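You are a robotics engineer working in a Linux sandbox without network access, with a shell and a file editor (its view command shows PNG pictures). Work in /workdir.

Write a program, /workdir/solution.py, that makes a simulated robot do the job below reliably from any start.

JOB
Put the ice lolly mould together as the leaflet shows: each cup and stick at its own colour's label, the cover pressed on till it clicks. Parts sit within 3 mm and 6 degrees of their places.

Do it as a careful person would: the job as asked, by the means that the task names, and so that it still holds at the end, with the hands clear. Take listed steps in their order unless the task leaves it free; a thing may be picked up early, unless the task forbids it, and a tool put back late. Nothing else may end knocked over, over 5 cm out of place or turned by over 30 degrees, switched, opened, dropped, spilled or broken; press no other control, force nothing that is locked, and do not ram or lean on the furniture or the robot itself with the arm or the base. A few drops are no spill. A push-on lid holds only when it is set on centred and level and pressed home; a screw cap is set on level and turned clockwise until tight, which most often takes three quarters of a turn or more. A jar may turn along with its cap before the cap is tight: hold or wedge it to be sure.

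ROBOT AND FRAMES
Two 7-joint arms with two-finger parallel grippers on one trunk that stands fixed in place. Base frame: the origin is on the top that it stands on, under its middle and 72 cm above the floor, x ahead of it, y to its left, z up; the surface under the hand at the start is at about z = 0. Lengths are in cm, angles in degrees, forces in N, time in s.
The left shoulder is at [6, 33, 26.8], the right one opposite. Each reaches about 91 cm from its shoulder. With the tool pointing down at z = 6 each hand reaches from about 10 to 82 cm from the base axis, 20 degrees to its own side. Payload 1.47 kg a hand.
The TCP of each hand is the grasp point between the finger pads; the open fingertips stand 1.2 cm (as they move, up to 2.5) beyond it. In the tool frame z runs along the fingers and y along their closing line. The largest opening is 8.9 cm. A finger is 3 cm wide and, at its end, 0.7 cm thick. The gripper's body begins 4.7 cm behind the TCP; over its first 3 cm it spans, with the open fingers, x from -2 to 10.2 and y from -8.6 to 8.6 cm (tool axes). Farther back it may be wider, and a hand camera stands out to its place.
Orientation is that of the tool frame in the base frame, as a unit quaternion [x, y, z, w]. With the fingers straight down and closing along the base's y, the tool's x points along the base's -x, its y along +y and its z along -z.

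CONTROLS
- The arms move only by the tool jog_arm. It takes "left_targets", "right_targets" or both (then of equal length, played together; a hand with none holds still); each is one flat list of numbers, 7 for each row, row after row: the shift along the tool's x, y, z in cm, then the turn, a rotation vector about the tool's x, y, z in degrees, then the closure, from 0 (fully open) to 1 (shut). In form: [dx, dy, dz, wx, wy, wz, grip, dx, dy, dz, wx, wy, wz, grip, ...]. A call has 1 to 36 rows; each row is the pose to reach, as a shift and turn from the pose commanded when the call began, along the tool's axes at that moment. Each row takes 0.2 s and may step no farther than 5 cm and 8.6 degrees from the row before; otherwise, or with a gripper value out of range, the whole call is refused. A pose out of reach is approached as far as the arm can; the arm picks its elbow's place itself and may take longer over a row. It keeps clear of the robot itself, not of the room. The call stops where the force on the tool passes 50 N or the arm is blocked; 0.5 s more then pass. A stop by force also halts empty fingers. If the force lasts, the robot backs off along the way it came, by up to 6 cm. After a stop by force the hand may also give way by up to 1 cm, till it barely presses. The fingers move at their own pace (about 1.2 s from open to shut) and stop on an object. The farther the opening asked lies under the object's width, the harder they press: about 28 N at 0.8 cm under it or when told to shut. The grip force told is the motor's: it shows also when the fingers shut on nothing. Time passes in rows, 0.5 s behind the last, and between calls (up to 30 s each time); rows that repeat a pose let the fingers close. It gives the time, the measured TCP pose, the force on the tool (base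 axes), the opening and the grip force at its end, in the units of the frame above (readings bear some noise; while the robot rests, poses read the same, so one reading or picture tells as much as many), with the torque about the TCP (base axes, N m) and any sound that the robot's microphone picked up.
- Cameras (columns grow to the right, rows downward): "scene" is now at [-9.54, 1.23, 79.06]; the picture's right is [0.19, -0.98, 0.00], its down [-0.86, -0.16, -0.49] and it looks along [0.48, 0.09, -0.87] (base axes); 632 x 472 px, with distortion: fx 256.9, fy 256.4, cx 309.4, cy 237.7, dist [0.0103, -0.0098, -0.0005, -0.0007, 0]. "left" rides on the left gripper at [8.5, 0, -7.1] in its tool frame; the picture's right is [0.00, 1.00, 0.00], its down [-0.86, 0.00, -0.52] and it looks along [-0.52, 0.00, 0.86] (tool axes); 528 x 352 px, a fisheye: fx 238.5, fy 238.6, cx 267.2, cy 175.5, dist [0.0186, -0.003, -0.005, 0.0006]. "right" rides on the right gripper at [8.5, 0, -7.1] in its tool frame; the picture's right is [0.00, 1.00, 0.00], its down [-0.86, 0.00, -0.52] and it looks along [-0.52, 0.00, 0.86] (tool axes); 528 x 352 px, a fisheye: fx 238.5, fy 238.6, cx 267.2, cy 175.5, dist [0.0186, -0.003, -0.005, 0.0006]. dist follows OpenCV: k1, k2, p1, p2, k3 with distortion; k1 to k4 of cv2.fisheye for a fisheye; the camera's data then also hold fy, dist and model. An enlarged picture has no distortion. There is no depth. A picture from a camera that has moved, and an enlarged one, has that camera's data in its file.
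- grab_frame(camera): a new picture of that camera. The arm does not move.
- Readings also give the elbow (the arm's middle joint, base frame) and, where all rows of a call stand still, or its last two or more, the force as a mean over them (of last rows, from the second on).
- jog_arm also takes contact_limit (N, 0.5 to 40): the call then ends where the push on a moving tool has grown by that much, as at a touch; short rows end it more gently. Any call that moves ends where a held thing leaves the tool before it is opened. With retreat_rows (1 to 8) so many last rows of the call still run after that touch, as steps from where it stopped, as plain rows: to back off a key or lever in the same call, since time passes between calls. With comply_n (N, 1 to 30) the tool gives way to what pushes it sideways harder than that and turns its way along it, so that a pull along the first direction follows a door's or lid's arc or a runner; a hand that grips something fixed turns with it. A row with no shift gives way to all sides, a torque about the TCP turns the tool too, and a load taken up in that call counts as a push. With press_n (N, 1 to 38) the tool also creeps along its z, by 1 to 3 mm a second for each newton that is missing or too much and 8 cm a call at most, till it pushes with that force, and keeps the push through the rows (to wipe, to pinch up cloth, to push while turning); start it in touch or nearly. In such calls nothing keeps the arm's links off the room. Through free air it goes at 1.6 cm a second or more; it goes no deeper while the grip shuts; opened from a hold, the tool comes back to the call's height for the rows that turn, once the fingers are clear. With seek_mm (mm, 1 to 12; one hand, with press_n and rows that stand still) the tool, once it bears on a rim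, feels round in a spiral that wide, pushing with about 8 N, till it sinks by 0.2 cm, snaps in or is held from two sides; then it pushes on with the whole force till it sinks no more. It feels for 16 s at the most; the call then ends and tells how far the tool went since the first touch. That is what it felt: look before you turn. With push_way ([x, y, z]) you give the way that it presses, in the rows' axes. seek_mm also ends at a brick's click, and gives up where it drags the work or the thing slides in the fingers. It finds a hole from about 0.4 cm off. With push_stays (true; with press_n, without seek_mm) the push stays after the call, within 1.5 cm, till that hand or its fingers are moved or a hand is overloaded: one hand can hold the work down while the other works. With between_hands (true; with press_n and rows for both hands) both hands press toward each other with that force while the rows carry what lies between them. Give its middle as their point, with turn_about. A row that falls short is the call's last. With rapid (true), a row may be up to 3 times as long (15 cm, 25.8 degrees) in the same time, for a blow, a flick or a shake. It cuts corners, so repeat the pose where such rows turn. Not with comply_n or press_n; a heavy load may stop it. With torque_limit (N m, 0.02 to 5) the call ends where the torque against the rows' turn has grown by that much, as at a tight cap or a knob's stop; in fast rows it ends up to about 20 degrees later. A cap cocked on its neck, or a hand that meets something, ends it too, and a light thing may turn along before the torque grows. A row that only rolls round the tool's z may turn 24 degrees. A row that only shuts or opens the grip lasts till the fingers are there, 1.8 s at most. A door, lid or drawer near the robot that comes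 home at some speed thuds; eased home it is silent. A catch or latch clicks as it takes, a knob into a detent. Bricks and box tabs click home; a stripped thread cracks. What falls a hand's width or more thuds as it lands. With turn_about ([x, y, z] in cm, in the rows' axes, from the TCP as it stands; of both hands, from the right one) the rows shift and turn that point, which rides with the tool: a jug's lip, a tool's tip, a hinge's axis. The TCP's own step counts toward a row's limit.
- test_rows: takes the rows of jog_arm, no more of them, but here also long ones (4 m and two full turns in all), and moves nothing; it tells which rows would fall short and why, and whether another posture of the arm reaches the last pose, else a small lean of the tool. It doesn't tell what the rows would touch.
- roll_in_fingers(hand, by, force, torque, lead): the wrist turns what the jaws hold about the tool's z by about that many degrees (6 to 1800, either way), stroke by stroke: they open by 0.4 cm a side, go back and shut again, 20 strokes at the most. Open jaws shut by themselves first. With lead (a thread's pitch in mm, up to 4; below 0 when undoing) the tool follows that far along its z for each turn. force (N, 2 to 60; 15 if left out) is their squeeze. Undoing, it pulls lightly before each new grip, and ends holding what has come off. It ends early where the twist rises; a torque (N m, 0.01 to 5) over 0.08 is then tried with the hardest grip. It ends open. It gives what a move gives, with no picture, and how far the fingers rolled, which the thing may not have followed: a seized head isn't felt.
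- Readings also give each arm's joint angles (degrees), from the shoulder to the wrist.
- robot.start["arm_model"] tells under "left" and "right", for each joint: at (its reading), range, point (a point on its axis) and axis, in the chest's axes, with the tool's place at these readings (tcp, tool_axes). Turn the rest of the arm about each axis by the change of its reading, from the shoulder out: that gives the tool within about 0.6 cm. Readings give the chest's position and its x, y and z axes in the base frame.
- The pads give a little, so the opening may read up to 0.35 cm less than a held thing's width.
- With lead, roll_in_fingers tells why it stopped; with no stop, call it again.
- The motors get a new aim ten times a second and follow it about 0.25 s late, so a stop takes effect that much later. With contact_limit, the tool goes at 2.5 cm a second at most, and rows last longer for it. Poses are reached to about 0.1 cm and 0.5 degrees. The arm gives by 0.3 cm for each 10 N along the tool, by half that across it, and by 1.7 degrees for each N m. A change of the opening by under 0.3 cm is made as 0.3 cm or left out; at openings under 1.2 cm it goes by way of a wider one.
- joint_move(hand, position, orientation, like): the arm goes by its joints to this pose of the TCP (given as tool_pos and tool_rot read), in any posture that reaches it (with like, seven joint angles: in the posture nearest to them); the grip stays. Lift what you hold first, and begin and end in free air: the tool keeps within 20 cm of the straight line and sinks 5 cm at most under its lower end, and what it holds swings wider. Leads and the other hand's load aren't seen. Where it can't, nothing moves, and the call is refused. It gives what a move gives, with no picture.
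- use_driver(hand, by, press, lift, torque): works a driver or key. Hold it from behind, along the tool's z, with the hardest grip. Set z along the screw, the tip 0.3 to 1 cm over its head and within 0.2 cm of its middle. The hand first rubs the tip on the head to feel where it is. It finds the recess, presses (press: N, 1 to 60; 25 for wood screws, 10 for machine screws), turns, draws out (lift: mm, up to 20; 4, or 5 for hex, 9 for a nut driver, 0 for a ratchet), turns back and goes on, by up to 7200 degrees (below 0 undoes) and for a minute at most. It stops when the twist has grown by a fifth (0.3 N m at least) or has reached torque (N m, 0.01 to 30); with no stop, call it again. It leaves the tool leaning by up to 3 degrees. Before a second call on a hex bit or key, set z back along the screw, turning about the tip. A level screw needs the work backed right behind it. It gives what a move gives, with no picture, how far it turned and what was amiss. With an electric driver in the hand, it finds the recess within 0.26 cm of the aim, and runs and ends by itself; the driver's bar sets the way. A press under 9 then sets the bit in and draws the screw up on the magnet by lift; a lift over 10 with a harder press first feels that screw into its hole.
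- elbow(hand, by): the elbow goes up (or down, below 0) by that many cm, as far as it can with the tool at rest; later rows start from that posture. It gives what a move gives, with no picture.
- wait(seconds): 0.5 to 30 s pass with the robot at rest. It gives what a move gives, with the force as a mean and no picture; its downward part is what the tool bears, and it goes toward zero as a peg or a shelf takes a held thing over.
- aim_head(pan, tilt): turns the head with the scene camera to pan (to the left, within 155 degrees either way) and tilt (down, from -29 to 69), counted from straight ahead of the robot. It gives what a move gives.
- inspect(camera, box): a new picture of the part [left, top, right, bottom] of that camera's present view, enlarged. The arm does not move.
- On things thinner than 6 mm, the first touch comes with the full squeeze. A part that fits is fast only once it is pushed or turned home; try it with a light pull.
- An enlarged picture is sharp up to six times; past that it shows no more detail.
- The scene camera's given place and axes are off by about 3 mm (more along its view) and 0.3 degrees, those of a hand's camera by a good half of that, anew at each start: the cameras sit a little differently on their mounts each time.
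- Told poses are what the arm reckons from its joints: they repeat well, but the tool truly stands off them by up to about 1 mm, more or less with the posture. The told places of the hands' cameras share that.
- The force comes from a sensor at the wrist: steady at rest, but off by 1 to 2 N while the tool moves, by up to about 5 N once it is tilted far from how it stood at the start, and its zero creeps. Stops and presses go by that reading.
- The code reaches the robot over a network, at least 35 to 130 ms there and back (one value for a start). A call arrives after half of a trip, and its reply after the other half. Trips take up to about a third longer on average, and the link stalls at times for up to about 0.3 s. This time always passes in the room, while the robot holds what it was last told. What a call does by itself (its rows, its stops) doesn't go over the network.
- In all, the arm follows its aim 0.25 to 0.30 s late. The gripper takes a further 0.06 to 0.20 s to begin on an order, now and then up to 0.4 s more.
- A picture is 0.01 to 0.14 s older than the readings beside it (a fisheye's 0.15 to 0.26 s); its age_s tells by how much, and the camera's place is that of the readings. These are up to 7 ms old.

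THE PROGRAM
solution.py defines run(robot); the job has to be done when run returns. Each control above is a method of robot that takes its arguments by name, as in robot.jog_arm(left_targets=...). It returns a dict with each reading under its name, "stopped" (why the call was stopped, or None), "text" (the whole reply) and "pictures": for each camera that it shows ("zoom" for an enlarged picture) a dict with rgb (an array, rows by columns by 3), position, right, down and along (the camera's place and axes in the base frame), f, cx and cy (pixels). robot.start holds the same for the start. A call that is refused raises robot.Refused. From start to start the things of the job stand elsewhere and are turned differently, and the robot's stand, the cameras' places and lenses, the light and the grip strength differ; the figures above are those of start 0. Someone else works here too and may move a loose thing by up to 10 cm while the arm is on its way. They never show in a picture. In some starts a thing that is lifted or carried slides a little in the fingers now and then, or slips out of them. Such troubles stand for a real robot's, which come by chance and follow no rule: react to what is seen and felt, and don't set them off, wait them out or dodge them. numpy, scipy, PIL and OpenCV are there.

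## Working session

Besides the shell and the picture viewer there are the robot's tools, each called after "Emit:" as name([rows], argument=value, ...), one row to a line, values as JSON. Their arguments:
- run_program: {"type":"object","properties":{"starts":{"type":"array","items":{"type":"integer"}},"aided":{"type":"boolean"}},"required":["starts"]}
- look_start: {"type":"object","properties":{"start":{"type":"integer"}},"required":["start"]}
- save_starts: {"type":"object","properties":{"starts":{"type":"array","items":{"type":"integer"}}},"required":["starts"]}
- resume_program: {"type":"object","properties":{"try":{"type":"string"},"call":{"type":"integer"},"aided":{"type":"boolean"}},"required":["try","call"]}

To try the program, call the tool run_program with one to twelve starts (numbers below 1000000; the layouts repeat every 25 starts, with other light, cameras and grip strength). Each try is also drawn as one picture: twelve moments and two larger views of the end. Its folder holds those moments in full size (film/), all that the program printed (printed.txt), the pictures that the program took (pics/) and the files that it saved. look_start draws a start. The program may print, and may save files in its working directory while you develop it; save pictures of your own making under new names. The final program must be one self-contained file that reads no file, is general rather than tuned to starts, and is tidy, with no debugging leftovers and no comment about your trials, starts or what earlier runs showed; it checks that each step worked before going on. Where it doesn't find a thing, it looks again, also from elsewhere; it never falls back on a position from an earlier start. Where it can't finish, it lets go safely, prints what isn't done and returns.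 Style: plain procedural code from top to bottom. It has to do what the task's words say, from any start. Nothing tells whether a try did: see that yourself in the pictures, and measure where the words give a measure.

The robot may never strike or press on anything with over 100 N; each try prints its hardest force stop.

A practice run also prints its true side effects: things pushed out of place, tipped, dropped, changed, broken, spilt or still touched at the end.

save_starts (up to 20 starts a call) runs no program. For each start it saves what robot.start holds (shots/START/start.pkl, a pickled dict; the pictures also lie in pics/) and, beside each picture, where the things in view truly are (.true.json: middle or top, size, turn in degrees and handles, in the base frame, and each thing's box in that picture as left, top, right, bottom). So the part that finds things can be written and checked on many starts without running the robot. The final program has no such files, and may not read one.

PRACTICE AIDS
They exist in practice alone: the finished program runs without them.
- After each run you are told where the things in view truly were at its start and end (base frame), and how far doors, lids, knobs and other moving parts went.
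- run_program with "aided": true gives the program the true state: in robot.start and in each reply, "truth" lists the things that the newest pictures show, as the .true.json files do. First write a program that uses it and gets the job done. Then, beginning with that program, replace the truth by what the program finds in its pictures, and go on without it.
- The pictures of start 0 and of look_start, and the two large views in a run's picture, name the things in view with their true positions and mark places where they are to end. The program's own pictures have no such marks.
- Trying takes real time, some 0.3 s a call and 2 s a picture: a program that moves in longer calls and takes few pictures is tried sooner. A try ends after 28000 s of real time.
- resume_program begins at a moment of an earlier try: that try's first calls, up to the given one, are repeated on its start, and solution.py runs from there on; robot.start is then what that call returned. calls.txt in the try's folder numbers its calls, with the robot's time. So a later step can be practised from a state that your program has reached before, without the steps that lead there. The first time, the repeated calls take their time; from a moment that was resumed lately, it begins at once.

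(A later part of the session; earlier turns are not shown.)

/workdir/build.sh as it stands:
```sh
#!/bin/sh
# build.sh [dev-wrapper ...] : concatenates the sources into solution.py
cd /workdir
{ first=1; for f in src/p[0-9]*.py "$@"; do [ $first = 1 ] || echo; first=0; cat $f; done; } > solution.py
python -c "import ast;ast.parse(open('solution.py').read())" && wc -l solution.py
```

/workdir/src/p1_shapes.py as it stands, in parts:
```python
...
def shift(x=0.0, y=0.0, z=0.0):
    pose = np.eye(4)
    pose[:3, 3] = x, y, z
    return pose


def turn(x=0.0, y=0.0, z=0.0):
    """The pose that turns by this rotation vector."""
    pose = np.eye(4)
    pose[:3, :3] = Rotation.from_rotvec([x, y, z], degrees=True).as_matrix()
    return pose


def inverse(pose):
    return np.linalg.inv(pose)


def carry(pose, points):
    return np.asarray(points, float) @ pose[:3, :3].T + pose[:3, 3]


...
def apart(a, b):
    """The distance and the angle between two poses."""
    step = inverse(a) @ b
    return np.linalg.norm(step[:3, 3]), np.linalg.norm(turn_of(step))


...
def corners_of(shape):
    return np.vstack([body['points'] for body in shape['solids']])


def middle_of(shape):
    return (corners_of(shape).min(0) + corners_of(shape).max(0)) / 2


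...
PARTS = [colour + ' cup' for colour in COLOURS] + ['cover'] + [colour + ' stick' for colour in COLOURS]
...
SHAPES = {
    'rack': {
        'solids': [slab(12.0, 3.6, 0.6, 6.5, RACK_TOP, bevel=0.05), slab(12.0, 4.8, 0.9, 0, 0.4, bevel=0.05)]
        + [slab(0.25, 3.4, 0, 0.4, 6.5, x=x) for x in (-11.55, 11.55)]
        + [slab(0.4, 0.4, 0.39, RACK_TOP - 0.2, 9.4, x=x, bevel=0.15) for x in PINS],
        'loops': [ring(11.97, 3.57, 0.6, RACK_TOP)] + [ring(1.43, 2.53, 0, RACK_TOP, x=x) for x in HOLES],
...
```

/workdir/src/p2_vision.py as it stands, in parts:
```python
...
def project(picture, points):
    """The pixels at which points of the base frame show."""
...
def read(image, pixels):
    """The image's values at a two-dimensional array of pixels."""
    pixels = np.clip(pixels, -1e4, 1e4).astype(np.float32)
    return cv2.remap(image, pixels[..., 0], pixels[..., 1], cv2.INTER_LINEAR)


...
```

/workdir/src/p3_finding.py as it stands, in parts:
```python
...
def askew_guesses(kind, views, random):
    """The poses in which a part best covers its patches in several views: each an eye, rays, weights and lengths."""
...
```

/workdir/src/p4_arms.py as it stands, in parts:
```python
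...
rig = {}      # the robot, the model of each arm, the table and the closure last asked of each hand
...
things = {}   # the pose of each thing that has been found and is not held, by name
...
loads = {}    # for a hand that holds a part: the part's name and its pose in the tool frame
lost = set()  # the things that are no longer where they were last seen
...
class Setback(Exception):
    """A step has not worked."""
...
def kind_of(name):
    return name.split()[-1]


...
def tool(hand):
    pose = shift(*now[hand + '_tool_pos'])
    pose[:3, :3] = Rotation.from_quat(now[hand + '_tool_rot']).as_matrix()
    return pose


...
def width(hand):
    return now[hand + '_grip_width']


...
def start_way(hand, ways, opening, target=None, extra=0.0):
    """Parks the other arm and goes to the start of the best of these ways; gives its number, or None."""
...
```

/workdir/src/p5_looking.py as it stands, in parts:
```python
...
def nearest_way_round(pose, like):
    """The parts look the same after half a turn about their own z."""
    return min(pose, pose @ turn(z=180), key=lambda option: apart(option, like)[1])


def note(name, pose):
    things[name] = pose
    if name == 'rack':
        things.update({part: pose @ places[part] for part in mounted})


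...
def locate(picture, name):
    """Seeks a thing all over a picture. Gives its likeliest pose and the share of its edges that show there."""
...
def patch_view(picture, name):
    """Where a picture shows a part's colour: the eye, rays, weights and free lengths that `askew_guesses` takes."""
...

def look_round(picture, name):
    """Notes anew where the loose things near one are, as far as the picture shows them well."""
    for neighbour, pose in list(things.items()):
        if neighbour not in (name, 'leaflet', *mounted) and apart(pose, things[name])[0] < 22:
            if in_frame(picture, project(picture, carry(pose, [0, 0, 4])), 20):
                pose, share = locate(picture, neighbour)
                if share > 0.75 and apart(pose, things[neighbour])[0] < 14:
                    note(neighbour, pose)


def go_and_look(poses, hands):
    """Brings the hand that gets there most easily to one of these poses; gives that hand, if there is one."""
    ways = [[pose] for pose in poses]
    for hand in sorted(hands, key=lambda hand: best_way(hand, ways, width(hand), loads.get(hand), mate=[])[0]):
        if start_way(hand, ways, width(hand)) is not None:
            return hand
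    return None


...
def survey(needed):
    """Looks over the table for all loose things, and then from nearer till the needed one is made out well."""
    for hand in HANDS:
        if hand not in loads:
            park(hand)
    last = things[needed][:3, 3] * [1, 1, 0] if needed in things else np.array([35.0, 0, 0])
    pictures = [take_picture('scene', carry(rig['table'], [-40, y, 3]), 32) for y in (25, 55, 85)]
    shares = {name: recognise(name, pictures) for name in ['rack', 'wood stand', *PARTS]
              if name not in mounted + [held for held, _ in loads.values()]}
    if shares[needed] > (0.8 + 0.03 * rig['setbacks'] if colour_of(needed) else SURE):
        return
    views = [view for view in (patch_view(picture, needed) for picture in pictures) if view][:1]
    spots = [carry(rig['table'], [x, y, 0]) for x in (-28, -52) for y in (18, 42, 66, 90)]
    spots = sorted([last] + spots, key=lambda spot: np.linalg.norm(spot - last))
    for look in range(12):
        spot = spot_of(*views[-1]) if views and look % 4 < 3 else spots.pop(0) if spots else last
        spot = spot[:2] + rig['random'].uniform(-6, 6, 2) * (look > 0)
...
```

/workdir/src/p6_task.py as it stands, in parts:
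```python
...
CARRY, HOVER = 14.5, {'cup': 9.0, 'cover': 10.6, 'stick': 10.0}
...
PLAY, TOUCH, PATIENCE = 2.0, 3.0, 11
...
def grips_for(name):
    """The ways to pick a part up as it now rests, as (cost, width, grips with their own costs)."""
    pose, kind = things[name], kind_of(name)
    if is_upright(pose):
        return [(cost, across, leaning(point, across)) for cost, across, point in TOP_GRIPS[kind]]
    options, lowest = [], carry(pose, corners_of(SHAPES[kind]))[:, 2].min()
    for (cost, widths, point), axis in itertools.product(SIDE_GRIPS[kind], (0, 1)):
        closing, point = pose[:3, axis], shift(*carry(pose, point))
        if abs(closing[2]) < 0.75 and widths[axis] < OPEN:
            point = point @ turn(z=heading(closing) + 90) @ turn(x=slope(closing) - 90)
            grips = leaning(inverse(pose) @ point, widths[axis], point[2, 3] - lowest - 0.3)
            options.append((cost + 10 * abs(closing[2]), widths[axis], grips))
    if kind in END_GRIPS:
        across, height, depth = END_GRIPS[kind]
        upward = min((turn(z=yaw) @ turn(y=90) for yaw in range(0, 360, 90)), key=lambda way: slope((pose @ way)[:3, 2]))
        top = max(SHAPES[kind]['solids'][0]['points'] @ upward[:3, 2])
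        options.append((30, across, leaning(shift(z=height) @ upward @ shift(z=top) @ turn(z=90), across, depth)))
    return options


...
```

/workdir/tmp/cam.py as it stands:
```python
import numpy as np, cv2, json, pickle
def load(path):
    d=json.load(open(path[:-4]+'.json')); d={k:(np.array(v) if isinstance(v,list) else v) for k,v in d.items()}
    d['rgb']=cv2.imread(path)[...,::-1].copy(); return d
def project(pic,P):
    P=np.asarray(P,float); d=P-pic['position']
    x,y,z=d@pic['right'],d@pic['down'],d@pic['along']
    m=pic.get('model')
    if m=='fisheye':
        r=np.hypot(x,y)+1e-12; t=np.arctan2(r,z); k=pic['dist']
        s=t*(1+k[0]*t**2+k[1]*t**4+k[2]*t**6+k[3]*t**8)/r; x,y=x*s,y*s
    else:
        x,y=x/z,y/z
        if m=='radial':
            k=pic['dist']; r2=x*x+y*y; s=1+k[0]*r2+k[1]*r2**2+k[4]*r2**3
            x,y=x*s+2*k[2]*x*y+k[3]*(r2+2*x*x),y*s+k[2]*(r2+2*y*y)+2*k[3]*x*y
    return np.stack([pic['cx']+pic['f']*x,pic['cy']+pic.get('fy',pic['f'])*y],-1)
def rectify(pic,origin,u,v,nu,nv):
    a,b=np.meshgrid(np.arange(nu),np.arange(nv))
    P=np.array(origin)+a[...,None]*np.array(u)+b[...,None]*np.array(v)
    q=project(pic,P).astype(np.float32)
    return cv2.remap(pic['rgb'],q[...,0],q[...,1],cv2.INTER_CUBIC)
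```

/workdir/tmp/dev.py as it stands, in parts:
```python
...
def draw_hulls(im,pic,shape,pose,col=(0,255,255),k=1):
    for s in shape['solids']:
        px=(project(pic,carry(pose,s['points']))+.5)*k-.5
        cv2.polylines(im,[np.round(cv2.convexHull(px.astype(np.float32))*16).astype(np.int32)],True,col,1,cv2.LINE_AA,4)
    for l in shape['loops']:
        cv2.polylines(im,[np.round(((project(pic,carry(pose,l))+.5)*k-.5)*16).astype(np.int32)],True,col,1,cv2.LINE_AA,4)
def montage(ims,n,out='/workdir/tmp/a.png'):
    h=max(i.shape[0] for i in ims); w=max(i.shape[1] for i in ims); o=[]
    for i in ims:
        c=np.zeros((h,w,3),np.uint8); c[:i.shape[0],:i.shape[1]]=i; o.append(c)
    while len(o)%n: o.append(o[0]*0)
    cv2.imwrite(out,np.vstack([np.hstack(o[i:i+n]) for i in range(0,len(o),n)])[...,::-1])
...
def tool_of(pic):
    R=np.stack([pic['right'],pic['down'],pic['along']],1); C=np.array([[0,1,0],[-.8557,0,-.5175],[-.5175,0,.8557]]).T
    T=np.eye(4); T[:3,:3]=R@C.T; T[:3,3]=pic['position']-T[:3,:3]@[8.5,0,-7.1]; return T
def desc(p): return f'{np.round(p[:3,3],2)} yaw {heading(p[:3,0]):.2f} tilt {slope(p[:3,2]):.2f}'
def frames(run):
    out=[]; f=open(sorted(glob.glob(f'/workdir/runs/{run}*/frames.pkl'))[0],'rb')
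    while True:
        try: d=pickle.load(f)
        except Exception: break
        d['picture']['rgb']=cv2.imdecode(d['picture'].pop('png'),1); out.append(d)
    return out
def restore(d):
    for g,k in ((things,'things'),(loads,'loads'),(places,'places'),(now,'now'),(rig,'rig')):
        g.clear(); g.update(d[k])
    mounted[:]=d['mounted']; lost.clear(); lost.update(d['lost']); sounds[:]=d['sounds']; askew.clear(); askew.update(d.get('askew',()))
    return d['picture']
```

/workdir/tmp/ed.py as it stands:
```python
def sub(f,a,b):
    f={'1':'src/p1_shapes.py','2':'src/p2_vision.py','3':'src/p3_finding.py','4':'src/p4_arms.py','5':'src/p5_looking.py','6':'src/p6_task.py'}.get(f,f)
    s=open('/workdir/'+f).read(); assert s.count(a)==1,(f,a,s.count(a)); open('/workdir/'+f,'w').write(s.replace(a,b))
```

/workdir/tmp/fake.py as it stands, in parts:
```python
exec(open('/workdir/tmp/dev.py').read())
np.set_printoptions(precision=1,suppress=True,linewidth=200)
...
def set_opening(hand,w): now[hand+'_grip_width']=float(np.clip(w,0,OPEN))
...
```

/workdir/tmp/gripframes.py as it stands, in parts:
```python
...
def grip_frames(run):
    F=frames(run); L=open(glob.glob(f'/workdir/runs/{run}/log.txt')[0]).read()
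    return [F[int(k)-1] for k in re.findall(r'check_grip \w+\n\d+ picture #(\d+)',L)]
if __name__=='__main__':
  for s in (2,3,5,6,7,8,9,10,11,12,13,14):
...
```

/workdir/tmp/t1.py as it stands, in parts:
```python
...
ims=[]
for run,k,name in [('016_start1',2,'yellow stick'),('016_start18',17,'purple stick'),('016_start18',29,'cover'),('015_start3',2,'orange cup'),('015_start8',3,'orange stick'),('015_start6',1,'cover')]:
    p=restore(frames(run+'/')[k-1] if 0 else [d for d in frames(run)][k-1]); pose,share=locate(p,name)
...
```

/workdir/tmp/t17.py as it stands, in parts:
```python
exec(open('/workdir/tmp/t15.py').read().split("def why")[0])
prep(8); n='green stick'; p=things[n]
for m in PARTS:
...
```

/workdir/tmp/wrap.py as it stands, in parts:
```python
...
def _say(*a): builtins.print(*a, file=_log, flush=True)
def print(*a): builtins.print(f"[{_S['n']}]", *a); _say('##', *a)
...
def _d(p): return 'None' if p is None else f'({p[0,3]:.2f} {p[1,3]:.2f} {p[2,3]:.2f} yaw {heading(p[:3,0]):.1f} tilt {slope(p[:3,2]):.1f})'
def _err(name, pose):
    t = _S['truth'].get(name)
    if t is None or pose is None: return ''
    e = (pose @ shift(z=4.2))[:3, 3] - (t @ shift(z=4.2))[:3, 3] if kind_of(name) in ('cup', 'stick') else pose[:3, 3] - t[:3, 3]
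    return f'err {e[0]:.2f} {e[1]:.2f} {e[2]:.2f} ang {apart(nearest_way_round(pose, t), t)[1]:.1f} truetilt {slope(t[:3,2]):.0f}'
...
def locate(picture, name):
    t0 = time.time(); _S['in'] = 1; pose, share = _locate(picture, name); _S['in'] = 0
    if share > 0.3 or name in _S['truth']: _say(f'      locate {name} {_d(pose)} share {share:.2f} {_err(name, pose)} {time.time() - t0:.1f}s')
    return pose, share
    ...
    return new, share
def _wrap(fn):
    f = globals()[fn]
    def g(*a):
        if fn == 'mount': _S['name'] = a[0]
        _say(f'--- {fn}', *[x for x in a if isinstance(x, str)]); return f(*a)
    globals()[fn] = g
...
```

```bash
cd /workdir && cat > tmp/e1.py <<'EOF'
exec(open('/workdir/tmp/ed.py').read())
s=open('src/p5_looking.py').read()
a=s.index('def look_round('); b=s.index('def go_and_look(')
s=s[:a]+'''def loose_things():
    return [name for name in ['rack', 'wood stand', *PARTS] if name not in mounted + [held for held, _ in loads.values()]]


def look_round(picture, name):
    """Notes where the things near one are, and those not found so far, as far as the picture shows them well."""
    for neighbour in loose_things():
        known = things.get(neighbour)
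        if known is None or neighbour != name and apart(known, things[name])[0] < 22:
            pose, share = locate(picture, neighbour)
            if share > 0.68 and (known is None or apart(pose, known)[0] < 14):
                note(neighbour, pose)


'''+s[b:]
open('src/p5_looking.py','w').write(s)
sub('5',"""for name in ['rack', 'wood stand', *PARTS]
              if name not in mounted + [held for held, _ in loads.values()]}""","for name in loose_things()}")
sub('tmp/wrap.py',"def _wrap(fn):","""_la = locate_askew
def locate_askew(picture, name, views):
    t0 = time.time(); _S['in'] = 1; pose, share = _la(picture, name, views); _S['in'] = 0
    _say(f'      ASKEW {name} views {len(views)} {_d(pose)} share {share:.2f} {_err(name, pose)} {time.time() - t0:.1f}s'); return pose, share
def _wrap(fn):""")
sub('tmp/wrap.py',"    if share > 0.3 or name in _S['truth']: _say","    if share > 0.3 or name == _S.get('name'): _say")
EOF
python tmp/e1.py; cat > tmp/drop.py <<'EOF'

# ================= drop test =================
_dropped = set(); _put_in = put_in
DROP = {'cup': 1.0, 'cover': 0.0, 'stick': 1.0}
def put_in(hand):
    name, held = loads[hand]
    rnd = _S.setdefault('rnd', np.random.default_rng(int(abs(things['rack'][0, 3]) * 1e4)))
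    if name not in _dropped and rnd.uniform() < DROP[kind_of(name)]:
        _dropped.add(name)
        base = things['wood stand'] if kind_of(name) == 'stick' and rnd.uniform() < 0.5 and 'wood stand' in things else things['rack']
        at = carry(base, [rnd.uniform(-11, 11), rnd.uniform(-5.5, 5.5), 0])
        ways = [[shift(*at[:2], CARRY) @ turn(z=yaw + rnd.uniform(0, 60)) @ inverse(held)] for yaw in range(0, 360, 60)]
        if start_way(hand, ways, width(hand) + PLAY, extra=rnd.uniform(0, 4, 6)) is not None:
            del loads[hand]; things[name] = shift(*(tool(hand) @ held)[:2, 3]); lost.add(name)
            set_opening(hand, width(hand) + 1.5)
            raise Setback(f'TEST DROP of the {name} at {carry(inverse(things["rack"]), at)[:2].round(1)}')
    _dropped.add(name)
    return _put_in(hand)
EOF
export OMP_NUM_THREADS=1; python tmp/fake.py 5 19 & python - <<'EOF'
exec(open('/workdir/tmp/dev.py').read())
np.set_printoptions(precision=2,suppress=True)
for run,name,ks in (('015_start5','purple cup',(14,16)),('015_start8','green stick',(50,52)),('015_start9','green cup',(20,22))):
    F=frames(run); V=[]
    for k in ks:
        p=restore(F[k-1]); V.append(patch_view(p,name))
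    t0=time.time(); G=askew_guesses(kind_of(name),V,rig['random']); t1=time.time()
    print([(round(s,2),desc(g)) for s,g in G[:3]],t1-t0)
    pose,sh=locate_askew(p,name,V); r,rs=locate(p,name); print(desc(pose),sh,desc(r),rs,apart(nearest_way_round(pose,r),r),time.time()-t1)
EOF
wait
```

```text
[(np.float64(0.96), '[45.69 29.57  1.03] yaw 80.61 tilt 73.06'), (np.float64(0.96), '[45.53 29.46  1.59] yaw -99.19 tilt 76.53'), (np.float64(0.96), '[45.35 29.52  2.24] yaw 77.71 tilt 79.88')] 0.13836455345153809
[45.57 29.25  1.69] yaw 78.25 tilt 81.59 0.9491525423728814 [45.4  29.31  2.06] yaw 78.30 tilt 84.10 0.8620689655172413 (np.float64(0.4166589131791696), np.float64(2.634083851170985)) 0.5000479221343994
[(np.float64(0.99), '[24.68  2.82  2.53] yaw 62.97 tilt 103.57'), (np.float64(0.99), '[24.73  2.86  2.8 ] yaw -101.41 tilt 103.75'), (np.float64(0.99), '[24.58  2.86  2.77] yaw 93.85 tilt 104.33')] 0.19292759895324707
[24.61  2.51  2.32] yaw -108.93 tilt 104.32 0.9873417721518988 [24.62  2.68  2.71] yaw -90.19 tilt 104.31 0.9375 (np.float64(0.424838797925095), np.float64(4.800104533150598)) 0.6465392112731934
[(np.float64(1.0), '[38.54 21.5   2.4 ] yaw -25.85 tilt 99.75'), (np.float64(1.0), '[38.57 21.53  2.21] yaw 154.01 tilt 97.73'), (np.float64(0.99), '[38.62 21.53  2.1 ] yaw 144.96 tilt 91.82')] 0.14140081405639648
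[38.47 21.66  0.82] yaw 17.89 tilt 81.75 0.9636363636363636 [38.51 21.68  1.12] yaw -175.66 tilt 85.39 0.9818181818181818 (np.float64(0.30210650383989796), np.float64(4.144238087640084)) 0.530186653137207
5 yC:l0 pC:l0 gC:l0 oC:l20 cover:l0 yS:l0 pS:l0/1.3 pS:r12[[ 0.6 -0.8  0. ]] gS:r0 oS:r0 128 20
   long route left 5
19 yC:l0 pC:l0 gC:l0 oC:l0 cover:l0 yS:r0 pS:r0/1.3 pS:l0[[-0.6  0.7  0.2]] gS:l0 oS:l0/1.3 oS:r19[[ 0.2 -1.  -0.1]] 140 17
```

```bash
cd /workdir && python - <<'EOF'
exec(open('/workdir/tmp/ed.py').read())
sub('6',"options, lowest = [], carry(pose, corners_of(SHAPES[kind]))[:, 2].min()","options, lowest = [], max(carry(pose, corners_of(SHAPES[kind]))[:, 2].min(), 0)")
EOF
./build.sh tmp/wrap.py tmp/drop.py
```

```text
1670 solution.py
```

Emit:
run_program(starts=[29,35,37,39,28,43], aided=true)

```text
start 29: the program ran to its end; ended at 499 s after 285 calls; force stops 0; side effects: none; picture: runs/017_start29/film.png
truly, at the start (base frame, cm): ice lolly rack middle [37.4, 20.0, 4.7], turned -80.0 degrees; orange lolly cup middle [24.7, 31.9, 3.8], turned 154.0 degrees; orange lolly stick middle [45.9, -14.3, 5.2], turned -90.0 degrees; green lolly cup middle [49.0, 19.3, 3.8], turned -160.0 degrees; green lolly stick middle [45.8, -4.3, 5.2], turned -90.0 degrees; purple lolly cup middle [34.1, 39.0, 3.8], turned 14.0 degrees; purple lolly stick middle [45.9, -19.3, 5.2], turned -90.0 degrees; yellow lolly cup middle [47.8, 37.3, 3.8], turned 91.0 degrees; yellow lolly stick middle [45.9, -9.3, 5.2], turned -90.0 degrees; lolly mould cover middle [15.2, 10.5, 1.0], turned -114.0 degrees; leaflet middle [63.9, 15.9, 13.3], turned -89.0 degrees; wooden drying stand middle [45.9, -11.8, 2.9], turned -90.0 degrees
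truly, at the end (base frame, cm): ice lolly rack middle [37.5, 19.8, 4.7], turned -80.0 degrees; orange lolly cup middle [24.4, 31.8, 3.8], turned 153.0 degrees; orange lolly stick middle [45.9, -14.3, 5.2], turned -90.0 degrees; green lolly cup middle [25.2, 24.7, 1.5], turned 16.0 degrees; green lolly stick middle [45.8, -4.3, 5.2], turned -90.0 degrees; purple lolly cup middle [38.0, 17.5, 4.6], turned 100.0 degrees; purple lolly stick middle [45.9, -19.3, 5.2], turned -90.0 degrees; yellow lolly cup middle [38.8, 12.9, 4.6], turned 100.0 degrees; yellow lolly stick middle [45.9, -9.3, 5.2], turned -90.0 degrees; lolly mould cover middle [15.2, 10.5, 1.0], turned -114.0 degrees
[21] Trying again: TEST DROP of the yellow cup at [-10.7  -0.9].
[27] Trying again: neither hand can get at the yellow cup.
[30] Trying again: neither hand can get at the yellow cup.
[33] Trying again: neither hand can get at the yellow cup.
[111] Trying again: TEST DROP of the purple cup at [ 9.  -1.5].
[129] Trying again: the purple cup has slipped out of the fingers.
[183] Trying again: TEST DROP of the green cup at [-2.9 -5.3].
[190] Trying again: neither hand can get at the green cup.
[193] Trying again: neither hand can get at the green cup.
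[201] Trying again: neither hand can get at the green cup.
[210] Trying again: neither hand can get at the green cup.
[221] Trying again: neither hand can get at the green cup.
[231] Trying again: neither hand can get at the green cup.
[241] Trying again: neither hand can get at the green cup.
[251] Trying again: neither hand can get at the green cup.
[261] Trying again: neither hand can get at the green cup.
[271] Trying again: neither hand can get at the green cup.
[282] Giving up: neither hand can get at the green cup. Not in place: green cup, orange cup, cover, yellow stick, purple stick, green stick, orange stick
[285] mounted 2 pictures 88 real 606 sim 499.0

start 35: the program ran to its end; ended at 501 s after 282 calls; force stops 0; side effects: none; picture: runs/017_start35/film.png
truly, at the start (base frame, cm): ice lolly rack middle [42.2, 20.6, 4.7], turned -92.0 degrees; orange lolly cup middle [31.3, 49.3, 3.8], turned 110.0 degrees; orange lolly stick middle [44.1, -16.9, 5.2], turned -64.0 degrees; green lolly cup middle [44.0, 39.2, 3.8], turned 48.0 degrees; green lolly stick middle [39.8, -7.9, 5.2], turned -64.0 degrees; purple lolly cup middle [29.1, 30.5, 3.8], turned -83.0 degrees; purple lolly stick middle [46.3, -21.4, 5.2], turned -64.0 degrees; yellow lolly cup middle [44.9, 54.9, 3.8], turned 126.0 degrees; yellow lolly stick middle [41.9, -12.4, 5.2], turned -64.0 degrees; lolly mould cover middle [19.3, 17.5, 1.0], turned 146.0 degrees; wooden drying stand middle [43.0, -14.7, 2.9], turned -64.0 degrees; leaflet middle [61.6, 24.5, 13.3], turned -84.0 degrees
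truly, at the end (base frame, cm): ice lolly rack middle [42.2, 20.7, 4.7], turned -92.0 degrees; orange lolly cup middle [48.3, 18.7, 2.7], turned -60.0 degrees; orange lolly stick middle [44.1, -16.9, 5.2], turned -64.0 degrees; green lolly cup middle [42.4, 23.0, 4.6], turned -92.0 degrees; green lolly stick middle [39.8, -7.9, 5.2], turned -64.0 degrees; purple lolly cup middle [42.1, 18.5, 4.6], turned -92.0 degrees; purple lolly stick middle [46.3, -21.4, 5.2], turned -64.0 degrees; yellow lolly cup middle [41.9, 13.9, 4.6], turned 88.0 degrees; yellow lolly stick middle [41.9, -12.4, 5.2], turned -64.0 degrees; lolly mould cover middle [19.3, 17.5, 1.0], turned 146.0 degrees
[22] Trying again: TEST DROP of the yellow cup at [-5.6 -5.2].
[101] Trying again: TEST DROP of the green cup at [-3.6 -4.4].
[166] Trying again: TEST DROP of the orange cup at [6.2 4.4].
[176] Trying again: neither hand can get at the orange cup.
[191] Trying again: neither hand can get at the orange cup.
[199] Trying again: neither hand can get at the orange cup.
[209] Trying again: neither hand can get at the orange cup.
[217] Trying again: neither hand can get at the orange cup.
[227] Trying again: neither hand can get at the orange cup.
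[237] Trying again: neither hand can get at the orange cup.
[250] Trying again: neither hand can get at the orange cup.
[261] Trying again: neither hand can get at the orange cup.
[271] Trying again: neither hand can get at the orange cup.
[280] Giving up: neither hand can get at the orange cup. Not in place: orange cup, cover, yellow stick, purple stick, green stick, orange stick
[282] mounted 3 pictures 87 real 562 sim 501.1

start 37: the program ran to its end; ended at 926 s after 572 calls; force stops 0; side effects: none; picture: runs/017_start37/film.png
truly, at the start (base frame, cm): ice lolly rack middle [39.7, 3.2, 4.7], turned 91.0 degrees; orange lolly cup middle [23.1, 27.7, 3.8], turned -177.0 degrees; orange lolly stick middle [38.6, -24.3, 5.2], turned -111.0 degrees; green lolly cup middle [47.0, 19.9, 3.8], turned -112.0 degrees; green lolly stick middle [42.3, -14.9, 5.2], turned -111.0 degrees; purple lolly cup middle [35.1, 29.0, 3.8], turned 79.0 degrees; purple lolly stick middle [36.8, -28.9, 5.2], turned -111.0 degrees; yellow lolly cup middle [39.1, 39.3, 3.8], turned -93.0 degrees; yellow lolly stick middle [40.4, -19.6, 5.2], turned -111.0 degrees; lolly mould cover middle [18.5, 5.5, 1.0], turned -63.0 degrees; wooden drying stand middle [39.5, -21.9, 2.9], turned -111.0 degrees; leaflet middle [63.9, 7.0, 13.3], turned -90.0 degrees
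truly, at the end (base frame, cm): ice lolly rack middle [39.8, 3.5, 4.7], turned 90.0 degrees; orange lolly cup middle [39.8, -3.3, 4.6], turned 90.0 degrees; orange lolly stick middle [38.5, -24.4, 5.2], turned -112.0 degrees; green lolly cup middle [39.8, 1.2, 4.6], turned -90.0 degrees; green lolly stick middle [39.7, 10.3, 8.4], turned -89.0 degrees; purple lolly cup middle [39.8, 5.9, 4.6], turned -90.0 degrees; purple lolly stick middle [14.7, -41.4, 1.6], turned -137.0 degrees; yellow lolly cup middle [39.1, 39.3, 3.8], turned -93.0 degrees; yellow lolly stick middle [14.2, 10.9, 1.6], turned 20.0 degrees; lolly mould cover middle [39.8, 3.5, 8.0], turned -90.0 degrees
[24] Trying again: TEST DROP of the yellow cup at [10.3 -0.7].
[47] Trying again: the yellow cup has to be gripped anew to pass it on.
[101] Trying again: TEST DROP of the purple cup at [-2.1  1. ].
[109] Trying again: neither hand can get at the purple cup.
[119] Trying again: neither hand can get at the purple cup.
[127] Trying again: neither hand can get at the purple cup.
[137] Trying again: neither hand can get at the purple cup.
[145] Trying again: neither hand can get at the purple cup.
[155] Trying again: neither hand can get at the purple cup.
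[163] Trying again: neither hand can get at the purple cup.
[208] Trying again: the green cup is not where it was.
[218] Trying again: neither hand can get at the green cup.
[235] Trying again: the green cup has been moved.
[247] Trying again: TEST DROP of the green cup at [-1.1  2.8].
[294] Trying again: TEST DROP of the orange cup at [-3.3  3.1].
[377] Trying again: TEST DROP of the yellow stick at [ 7.4 -3.1].
[387] Trying again: the yellow stick is not where it was.
[429] Trying again: TEST DROP of the purple stick at [34.3 -7.1].
[439] Trying again: neither hand can get at the purple stick.
[460] Trying again: the fingers met something on their way to the purple stick.
[470] Trying again: the fingers met something on their way to the purple stick.
[480] Trying again: the fingers met something on their way to the purple stick.
[490] Trying again: the fingers met something on their way to the purple stick.
[500] Trying again: the fingers met something on their way to the purple stick.
[510] Trying again: the fingers met something on their way to the purple stick.
[524] Trying again: the fingers met something on their way to the purple stick.
[538] Trying again: the fingers met something on their way to the purple stick.
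[553] Trying again: the fingers met something on their way to the purple stick.
[568] Giving up: the fingers met something on their way to the purple stick. Not in place: purple stick, green stick, orange stick
[572] mounted 6 pictures 159 real 980 sim 926.0

start 39: the program ran to its end; ended at 906 s after 563 calls; force stops 0; side effects: none; picture: runs/017_start39/film.png
truly, at the start (base frame, cm): ice lolly rack middle [42.1, -16.5, 4.7], turned -88.0 degrees; orange lolly cup middle [29.7, 8.5, 3.8], turned -98.0 degrees; orange lolly stick middle [37.5, -47.2, 5.2], turned -60.0 degrees; green lolly cup middle [61.5, 12.3, 3.8], turned -14.0 degrees; green lolly stick middle [32.6, -38.5, 5.2], turned -60.0 degrees; purple lolly cup middle [37.8, 9.9, 3.8], turned -65.0 degrees; purple lolly stick middle [40.0, -51.5, 5.2], turned -60.0 degrees; yellow lolly cup middle [54.2, 24.8, 3.8], turned 126.0 degrees; yellow lolly stick middle [35.1, -42.9, 5.2], turned -60.0 degrees; lolly mould cover middle [24.9, -9.4, 1.0], turned -92.0 degrees; wooden drying stand middle [36.3, -45.0, 2.9], turned -60.0 degrees; leaflet middle [60.6, -23.7, 13.3], turned -89.0 degrees
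truly, at the end (base frame, cm): ice lolly rack middle [41.7, -16.8, 4.7], turned -91.0 degrees; orange lolly cup middle [41.8, -9.9, 4.6], turned -91.0 degrees; orange lolly stick middle [47.6, -27.2, 1.8], turned 66.0 degrees; green lolly cup middle [41.8, -14.5, 4.6], turned 89.0 degrees; green lolly stick middle [41.8, -14.5, 8.4], turned 89.0 degrees; purple lolly cup middle [41.7, -19.1, 4.6], turned -91.0 degrees; purple lolly stick middle [41.7, -19.1, 8.4], turned 89.0 degrees; yellow lolly cup middle [41.6, -23.7, 4.6], turned 88.0 degrees; yellow lolly stick middle [41.7, -23.8, 8.4], turned -90.0 degrees; lolly mould cover middle [41.7, -16.8, 8.0], turned -91.0 degrees
[44] Trying again: TEST DROP of the purple cup at [ 9.8 -5.2].
[102] Trying again: TEST DROP of the green cup at [ 2.6 -0. ].
[142] Trying again: TEST DROP of the orange cup at [4.2 3.7].
[203] Trying again: the orange cup stopped 6.3 cm short of its place.
[287] Trying again: TEST DROP of the yellow stick at [ 23.  -12.8].
[307] Trying again: the fingers met something on their way to the yellow stick.
[361] Trying again: TEST DROP of the purple stick at [ 6.6 -1.4].
[402] Trying again: TEST DROP of the green stick at [29.  -9.7].
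[464] Trying again: TEST DROP of the orange stick at [-5.5  2.4].
[474] Trying again: neither hand can get at the orange stick.
[482] Trying again: neither hand can get at the orange stick.
[490] Trying again: neither hand can get at the orange stick.
[498] Trying again: neither hand can get at the orange stick.
[509] Trying again: neither hand can get at the orange stick.
[517] Trying again: neither hand can get at the orange stick.
[525] Trying again: neither hand can get at the orange stick.
[533] Trying again: neither hand can get at the orange stick.
[543] Trying again: neither hand can get at the orange stick.
[553] Trying again: neither hand can get at the orange stick.
[561] Giving up: neither hand can get at the orange stick. Not in place: orange stick
[563] mounted 8 pictures 158 real 993 sim 906.3

start 28: the program ran to its end; ended at 206 s after 102 calls; force stops 0; side effects: none; picture: runs/017_start28/film.png
truly, at the start (base frame, cm): ice lolly rack middle [45.0, 13.9, 4.7], turned 97.0 degrees; orange lolly cup middle [36.7, 56.6, 3.8], turned 42.0 degrees; orange lolly stick middle [43.6, -17.7, 5.2], turned -106.0 degrees; green lolly cup middle [33.2, 25.5, 3.8], turned 77.0 degrees; green lolly stick middle [46.3, -8.1, 5.2], turned -106.0 degrees; purple lolly cup middle [28.8, 37.9, 3.8], turned -179.0 degrees; purple lolly stick middle [42.2, -22.5, 5.2], turned -106.0 degrees; yellow lolly cup middle [54.6, 42.2, 3.8], turned -30.0 degrees; yellow lolly stick middle [44.9, -12.9, 5.2], turned -106.0 degrees; lolly mould cover middle [30.9, 6.1, 1.0], turned 88.0 degrees; wooden drying stand middle [44.2, -15.3, 2.9], turned -106.0 degrees; leaflet middle [63.9, 14.0, 13.3], turned -89.0 degrees
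truly, at the end (base frame, cm): ice lolly rack middle [44.9, 13.9, 4.7], turned 97.0 degrees; orange lolly cup middle [36.7, 56.6, 3.8], turned 42.0 degrees; orange lolly stick middle [43.6, -17.7, 5.2], turned -106.0 degrees; green lolly cup middle [33.2, 25.5, 3.8], turned 77.0 degrees; green lolly stick middle [46.3, -8.1, 5.2], turned -106.0 degrees; purple lolly cup middle [28.8, 37.9, 3.8], turned -179.0 degrees; purple lolly stick middle [42.2, -22.5, 5.2], turned -106.0 degrees; yellow lolly cup middle [40.5, 16.1, 2.0], turned -83.0 degrees; yellow lolly stick middle [44.9, -12.9, 5.2], turned -106.0 degrees; lolly mould cover middle [30.7, 6.0, 1.0], turned 89.0 degrees
[31] Trying again: TEST DROP of the yellow cup at [ 0.8 -3.7].
[36] Trying again: neither hand can get at the yellow cup.
[39] Trying again: neither hand can get at the yellow cup.
[42] Trying again: neither hand can get at the yellow cup.
[45] Trying again: neither hand can get at the yellow cup.
[48] Trying again: neither hand can get at the yellow cup.
[51] Trying again: neither hand can get at the yellow cup.
[71] Trying again: the yellow cup or a thing near it has been moved.
[71] Trying again: neither hand can get at the yellow cup.
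[81] Trying again: neither hand can get at the yellow cup.
[90] Trying again: neither hand can get at the yellow cup.
[101] Giving up: neither hand can get at the yellow cup. Not in place: yellow cup, purple cup, green cup, orange cup, cover, yellow stick, purple stick, green stick, orange stick
[102] mounted 0 pictures 43 real 273 sim 205.6

start 43: the program ran to its end; ended at 1256 s after 698 calls; force stops 0; side effects: none; picture: runs/017_start43/film.png
truly, at the start (base frame, cm): ice lolly rack middle [41.0, 14.7, 4.7], turned 90.0 degrees; orange lolly cup middle [23.3, 47.0, 3.8], turned 139.0 degrees; orange lolly stick middle [41.3, -13.8, 5.2], turned -83.0 degrees; green lolly cup middle [30.2, 29.3, 3.8], turned -141.0 degrees; green lolly stick middle [40.0, -3.9, 5.2], turned -83.0 degrees; purple lolly cup middle [22.7, 37.6, 3.8], turned -5.0 degrees; purple lolly stick middle [41.9, -18.8, 5.2], turned -83.0 degrees; yellow lolly cup middle [38.3, 43.8, 3.8], turned -109.0 degrees; yellow lolly stick middle [40.6, -8.8, 5.2], turned -83.0 degrees; lolly mould cover middle [19.2, 11.8, 1.0], turned -49.0 degrees; wooden drying stand middle [40.9, -11.3, 2.9], turned -83.0 degrees; leaflet middle [58.3, 8.3, 13.3], turned -90.0 degrees
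truly, at the end (base frame, cm): ice lolly rack middle [41.2, 14.8, 4.7], turned 90.0 degrees; orange lolly cup middle [41.3, 7.9, 4.6], turned 90.0 degrees; orange lolly stick middle [41.3, -14.0, 5.2], turned -83.0 degrees; green lolly cup middle [41.2, 12.5, 4.6], turned -90.0 degrees; green lolly stick middle [46.1, -10.2, 3.6], turned 7.0 degrees; purple lolly cup middle [41.2, 17.1, 4.6], turned 90.0 degrees; purple lolly stick middle [41.1, 17.1, 8.4], turned 91.0 degrees; yellow lolly cup middle [41.2, 21.8, 4.6], turned 91.0 degrees; yellow lolly stick middle [41.1, 21.6, 8.4], turned 91.0 degrees; lolly mould cover middle [41.2, 14.8, 8.0], turned -90.0 degrees
[27] Trying again: TEST DROP of the yellow cup at [10.3 -2.6].
[36] Trying again: the yellow cup or a thing near it has been moved.
[36] Trying again: neither hand can get at the yellow cup.
[44] Trying again: neither hand can get at the yellow cup.
[61] Trying again: the yellow cup has slipped out of the fingers.
[119] Trying again: TEST DROP of the purple cup at [-3.9  2.5].
[133] Trying again: neither hand can get at the purple cup.
[151] Trying again: neither hand can get at the purple cup.
[165] Trying again: neither hand can get at the purple cup.
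[175] Trying again: neither hand can get at the purple cup.
[244] Trying again: TEST DROP of the green cup at [-3.8 -0.8].
[278] Trying again: the left hand does not see the green cup.
[281] Trying again: the green cup has to be gripped anew to pass it on.
[345] Trying again: TEST DROP of the orange cup at [ 5.6 -1.7].
[355] Trying again: the right arm finds no free way.
[371] Trying again: the orange cup has to be gripped anew to pass it on.
[419] Trying again: the cover has been moved.
[423] Trying again: the cover is not where it was.
[470] Trying again: TEST DROP of the yellow stick at [15.7  0.5].
[479] Trying again: the yellow stick or a thing near it has been moved.
[482] Trying again: the yellow stick is not where it was.
[527] Trying again: TEST DROP of the purple stick at [31.1  1.8].
[583] Trying again: TEST DROP of the green stick at [25.6  4.6].
[591] Trying again: neither hand can get at the green stick.
[601] Trying again: neither hand can get at the green stick.
[611] Trying again: neither hand can get at the green stick.
[621] Trying again: neither hand can get at the green stick.
[631] Trying again: neither hand can get at the green stick.
[638] Trying again: neither hand can get at the green stick.
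[649] Trying again: neither hand can get at the green stick.
[659] Trying again: neither hand can get at the green stick.
[670] Trying again: neither hand can get at the green stick.
[683] Trying again: neither hand can get at the green stick.
[696] Giving up: neither hand can get at the green stick. Not in place: green stick, orange stick
[698] mounted 7 pictures 210 real 1412 sim 1255.5
```

```bash
cd /workdir; grep -A75 "TEST DROP of the yellow stick" runs/017_start37/log.txt | grep -v "locate \(wood\|rack\)" | sed 's/ F \[.*q \[[^]]*\]//' | grep -v "joint_move\|jog_arm" | cut -c1-170 | head -50
```

```text
## Trying again: TEST DROP of the yellow stick at [ 7.4 -3.1].
--- mount yellow stick
--- survey yellow stick
381 picture #117 scene zoom f 711
382 picture #118 scene zoom f 678
383 picture #119 scene zoom f 717
      locate yellow stick (42.94 -15.12 0.60 yaw 68.1 tilt 0.0) share 1.00 err 28.37 -26.15 3.10 ang 111.6 truetilt 104 0.1s
      locate yellow stick (42.92 -15.13 0.60 yaw 68.6 tilt 0.0) share 0.96 err 28.36 -26.16 3.10 ang 111.7 truetilt 104 0.1s
      locate yellow stick None share 0.00  0.0s
      locate purple stick (37.46 -29.15 0.60 yaw 68.7 tilt 0.0) share 1.00 err 0.76 -0.25 -0.00 ang 0.3 truetilt 0 0.0s
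      locate purple stick (37.44 -29.14 0.59 yaw 68.3 tilt 0.0) share 0.98 err 0.74 -0.24 -0.01 ang 0.7 truetilt 0 0.0s
      locate green stick (42.92 -15.12 0.57 yaw 68.4 tilt 0.0) share 0.97 err 0.72 -0.12 -0.03 ang 0.4 truetilt 0 0.0s
      locate green stick (42.92 -15.13 0.57 yaw 68.6 tilt 0.0) share 0.97 err 0.72 -0.13 -0.03 ang 0.6 truetilt 0 0.0s
      locate orange stick (39.45 -24.56 0.39 yaw 68.1 tilt 0.1) share 1.00 err 0.85 -0.26 -0.21 ang 0.9 truetilt 0 0.2s
      locate orange stick (39.43 -24.56 0.39 yaw 67.7 tilt 0.1) share 1.00 err 0.83 -0.26 -0.21 ang 1.3 truetilt 0 0.3s
--- pick_up yellow stick
387 picture #120 left wide f 238
      locate yellow stick (42.68 -14.66 0.61 yaw 35.6 tilt 0.0) share 0.30 err 28.12 -25.70 3.12 ang 104.8 truetilt 104 0.1s
## Trying again: the yellow stick is not where it was.
--- mount yellow stick
--- survey yellow stick
390 picture #121 scene zoom f 711
391 picture #122 scene zoom f 678
392 picture #123 scene zoom f 717
      locate yellow stick (42.89 -15.12 0.60 yaw 68.5 tilt 0.0) share 0.97 err 28.33 -26.15 3.11 ang 111.7 truetilt 104 0.1s
      locate yellow stick (42.92 -15.13 0.60 yaw 68.4 tilt 0.0) share 1.00 err 28.35 -26.16 3.11 ang 111.7 truetilt 104 0.1s
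      locate yellow stick None share 0.00  0.0s
      locate purple stick (37.45 -29.16 0.60 yaw 68.7 tilt 0.0) share 1.00 err 0.74 -0.26 -0.00 ang 0.3 truetilt 0 0.0s
      locate purple stick (37.45 -29.15 0.60 yaw 68.4 tilt 0.0) share 1.00 err 0.75 -0.25 -0.00 ang 0.6 truetilt 0 0.0s
      locate green stick (42.91 -15.12 0.58 yaw 68.5 tilt 0.0) share 0.97 err 0.71 -0.12 -0.02 ang 0.5 truetilt 0 0.0s
      locate green stick (42.95 -15.14 0.58 yaw 68.5 tilt 0.0) share 1.00 err 0.74 -0.14 -0.02 ang 0.5 truetilt 0 0.0s
      locate orange stick (39.43 -24.57 0.39 yaw 67.8 tilt 0.1) share 1.00 err 0.83 -0.26 -0.21 ang 1.2 truetilt 0 0.2s
      locate orange stick (39.45 -24.58 0.39 yaw 68.2 tilt 0.1) share 1.00 err 0.85 -0.27 -0.21 ang 0.8 truetilt 0 0.3s
      locate orange stick (55.93 -3.32 0.60 yaw -26.1 tilt 0.0) share 0.37 err 17.33 20.98 -0.00 ang 84.9 truetilt 0 0.3s
--- pick_up yellow stick
396 picture #124 left wide f 238
      locate yellow stick (42.19 -15.37 0.59 yaw 69.0 tilt 0.0) share 0.68 err 27.62 -26.40 3.10 ang 111.9 truetilt 104 0.1s
      locate purple stick (36.59 -29.28 0.59 yaw 69.6 tilt 0.0) share 1.00 err -0.11 -0.38 -0.01 ang 0.6 truetilt 0 0.2s
      locate green stick (42.16 -15.38 0.58 yaw 67.5 tilt 0.0) share 0.93 err -0.04 -0.38 -0.02 ang 0.5 truetilt 0 0.2s
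      locate orange stick (38.34 -24.65 0.39 yaw 70.2 tilt 0.1) share 0.87 err -0.25 -0.34 -0.21 ang 1.2 truetilt 0 0.2s
398 picture #125 left zoom f 842
      refit yellow stick (42.10 -15.25 0.60 yaw 68.6 tilt 0.1) share 0.89 moved 0.15 0.4 err 27.54 -26.28 3.11 ang 111.8 truetilt 104
--- put_in left
--- check_grip left left
404 picture #126 left zoom f 636
```

```bash
cd /workdir && cat > tmp/landings.py <<'EOF'
exec(open('/workdir/tmp/dev.py').read())
import re
def stuck_frames(run,pattern='neither hand can get at the ([a-z ]+)\.'):
    """last picture before the first such setback for each part"""
    L=open(f'/workdir/runs/{run}/log.txt').read().splitlines(); k=0; out={}; 
    for l in L:
        m=re.search(r'picture #(\d+) (\w+)',l)
        if m: k=int(m[1])
        m=re.search(pattern,l)
        if m: out.setdefault(m[1],[]).append(k)
    return out
def crop(p,name,k=3,size=(420,340),draw=True):
    pose=things[name]; sh=SHAPES[kind_of(name)]; c=carry(pose,middle_of(sh))
    k=min(22/(p['f']/np.linalg.norm(c-p['position'])),4)
    im=cv2.resize(p['rgb'],None,fx=k,fy=k,interpolation=cv2.INTER_CUBIC)
    if draw: draw_hulls(im,p,sh,pose,k=k)
    return cv2.getRectSubPix(im,size,tuple(map(float,project(p,c)*k)))
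if __name__=='__main__':
    ims=[]
    for run in sys.argv[1:]:
        F=frames(run)
        for name,ks in stuck_frames(run).items():
            k=ks[min(3,len(ks)-1)]
            restore(F[min(k,len(F)-1)]); T=dict(things); p=restore(F[k-1]); things.update(T)
            im=crop(p,name); cv2.putText(im,f'{run[4:]} {name} x{len(ks)}',(4,16),0,.55,(255,255,255),1); ims.append(im)
            print(run,name,k,desc(things[name]),'in rack frame',carry(inverse(things['rack']),carry(things[name],middle_of(SHAPES[kind_of(name)]))).round(1))
    montage(ims,4)
EOF
python tmp/landings.py 017_start{29,35,37,39,28,43}
```

```text
017_start29 yellow cup 15 [33.36 34.61  1.15] yaw -84.13 tilt 85.40 in rack frame [-19.3  -1.7   1.4]
017_start29 green cup 60 [28.79 25.66  1.11] yaw 15.86 tilt 85.39 in rack frame [ -7.3 -11.8   1.4]
017_start35 orange cup 57 [45.35 16.58  2.11] yaw -59.73 tilt 84.10 in rack frame [1.9 6.6 2.5]
017_start37 purple cup 43 [51.64 22.32 -1.41] yaw -85.43 tilt 88.47 in rack frame [-19.3   7.8  -1.4]
017_start37 green cup 73 [39.71  9.64  9.84] yaw -89.90 tilt 170.53 in rack frame [-6.4  0.   6. ]
017_start37 purple stick 135 [ 11.81 -44.68   2.73] yaw -133.70 tilt 104.30 in rack frame [ 44.6 -26.    1.6]
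017_start39 orange stick 127 [ 49.82 -30.99   2.73] yaw 120.39 tilt 104.29 in rack frame [9.8 6.7 1.6]
017_start28 yellow cup 20 [41.89 12.21  1.16] yaw -82.79 tilt 85.40 in rack frame [-2.8 -3.8  1.4]
017_start43 yellow cup 16 [39.08  4.2   1.15] yaw -8.16 tilt 85.40 in rack frame [11.   2.4  1.5]
017_start43 purple cup 60 [46.2   8.66  6.57] yaw 165.15 tilt 122.94 in rack frame [6.4 2.5 4.7]
017_start43 green stick 176 [ 48.91 -11.08   0.17] yaw -173.86 tilt 41.25 in rack frame [25.4  5.   3.6]/workdir/tmp/landings.py:3: SyntaxWarning: invalid escape sequence '\.'
  def stuck_frames(run,pattern='neither hand can get at the ([a-z ]+)\.'):
```

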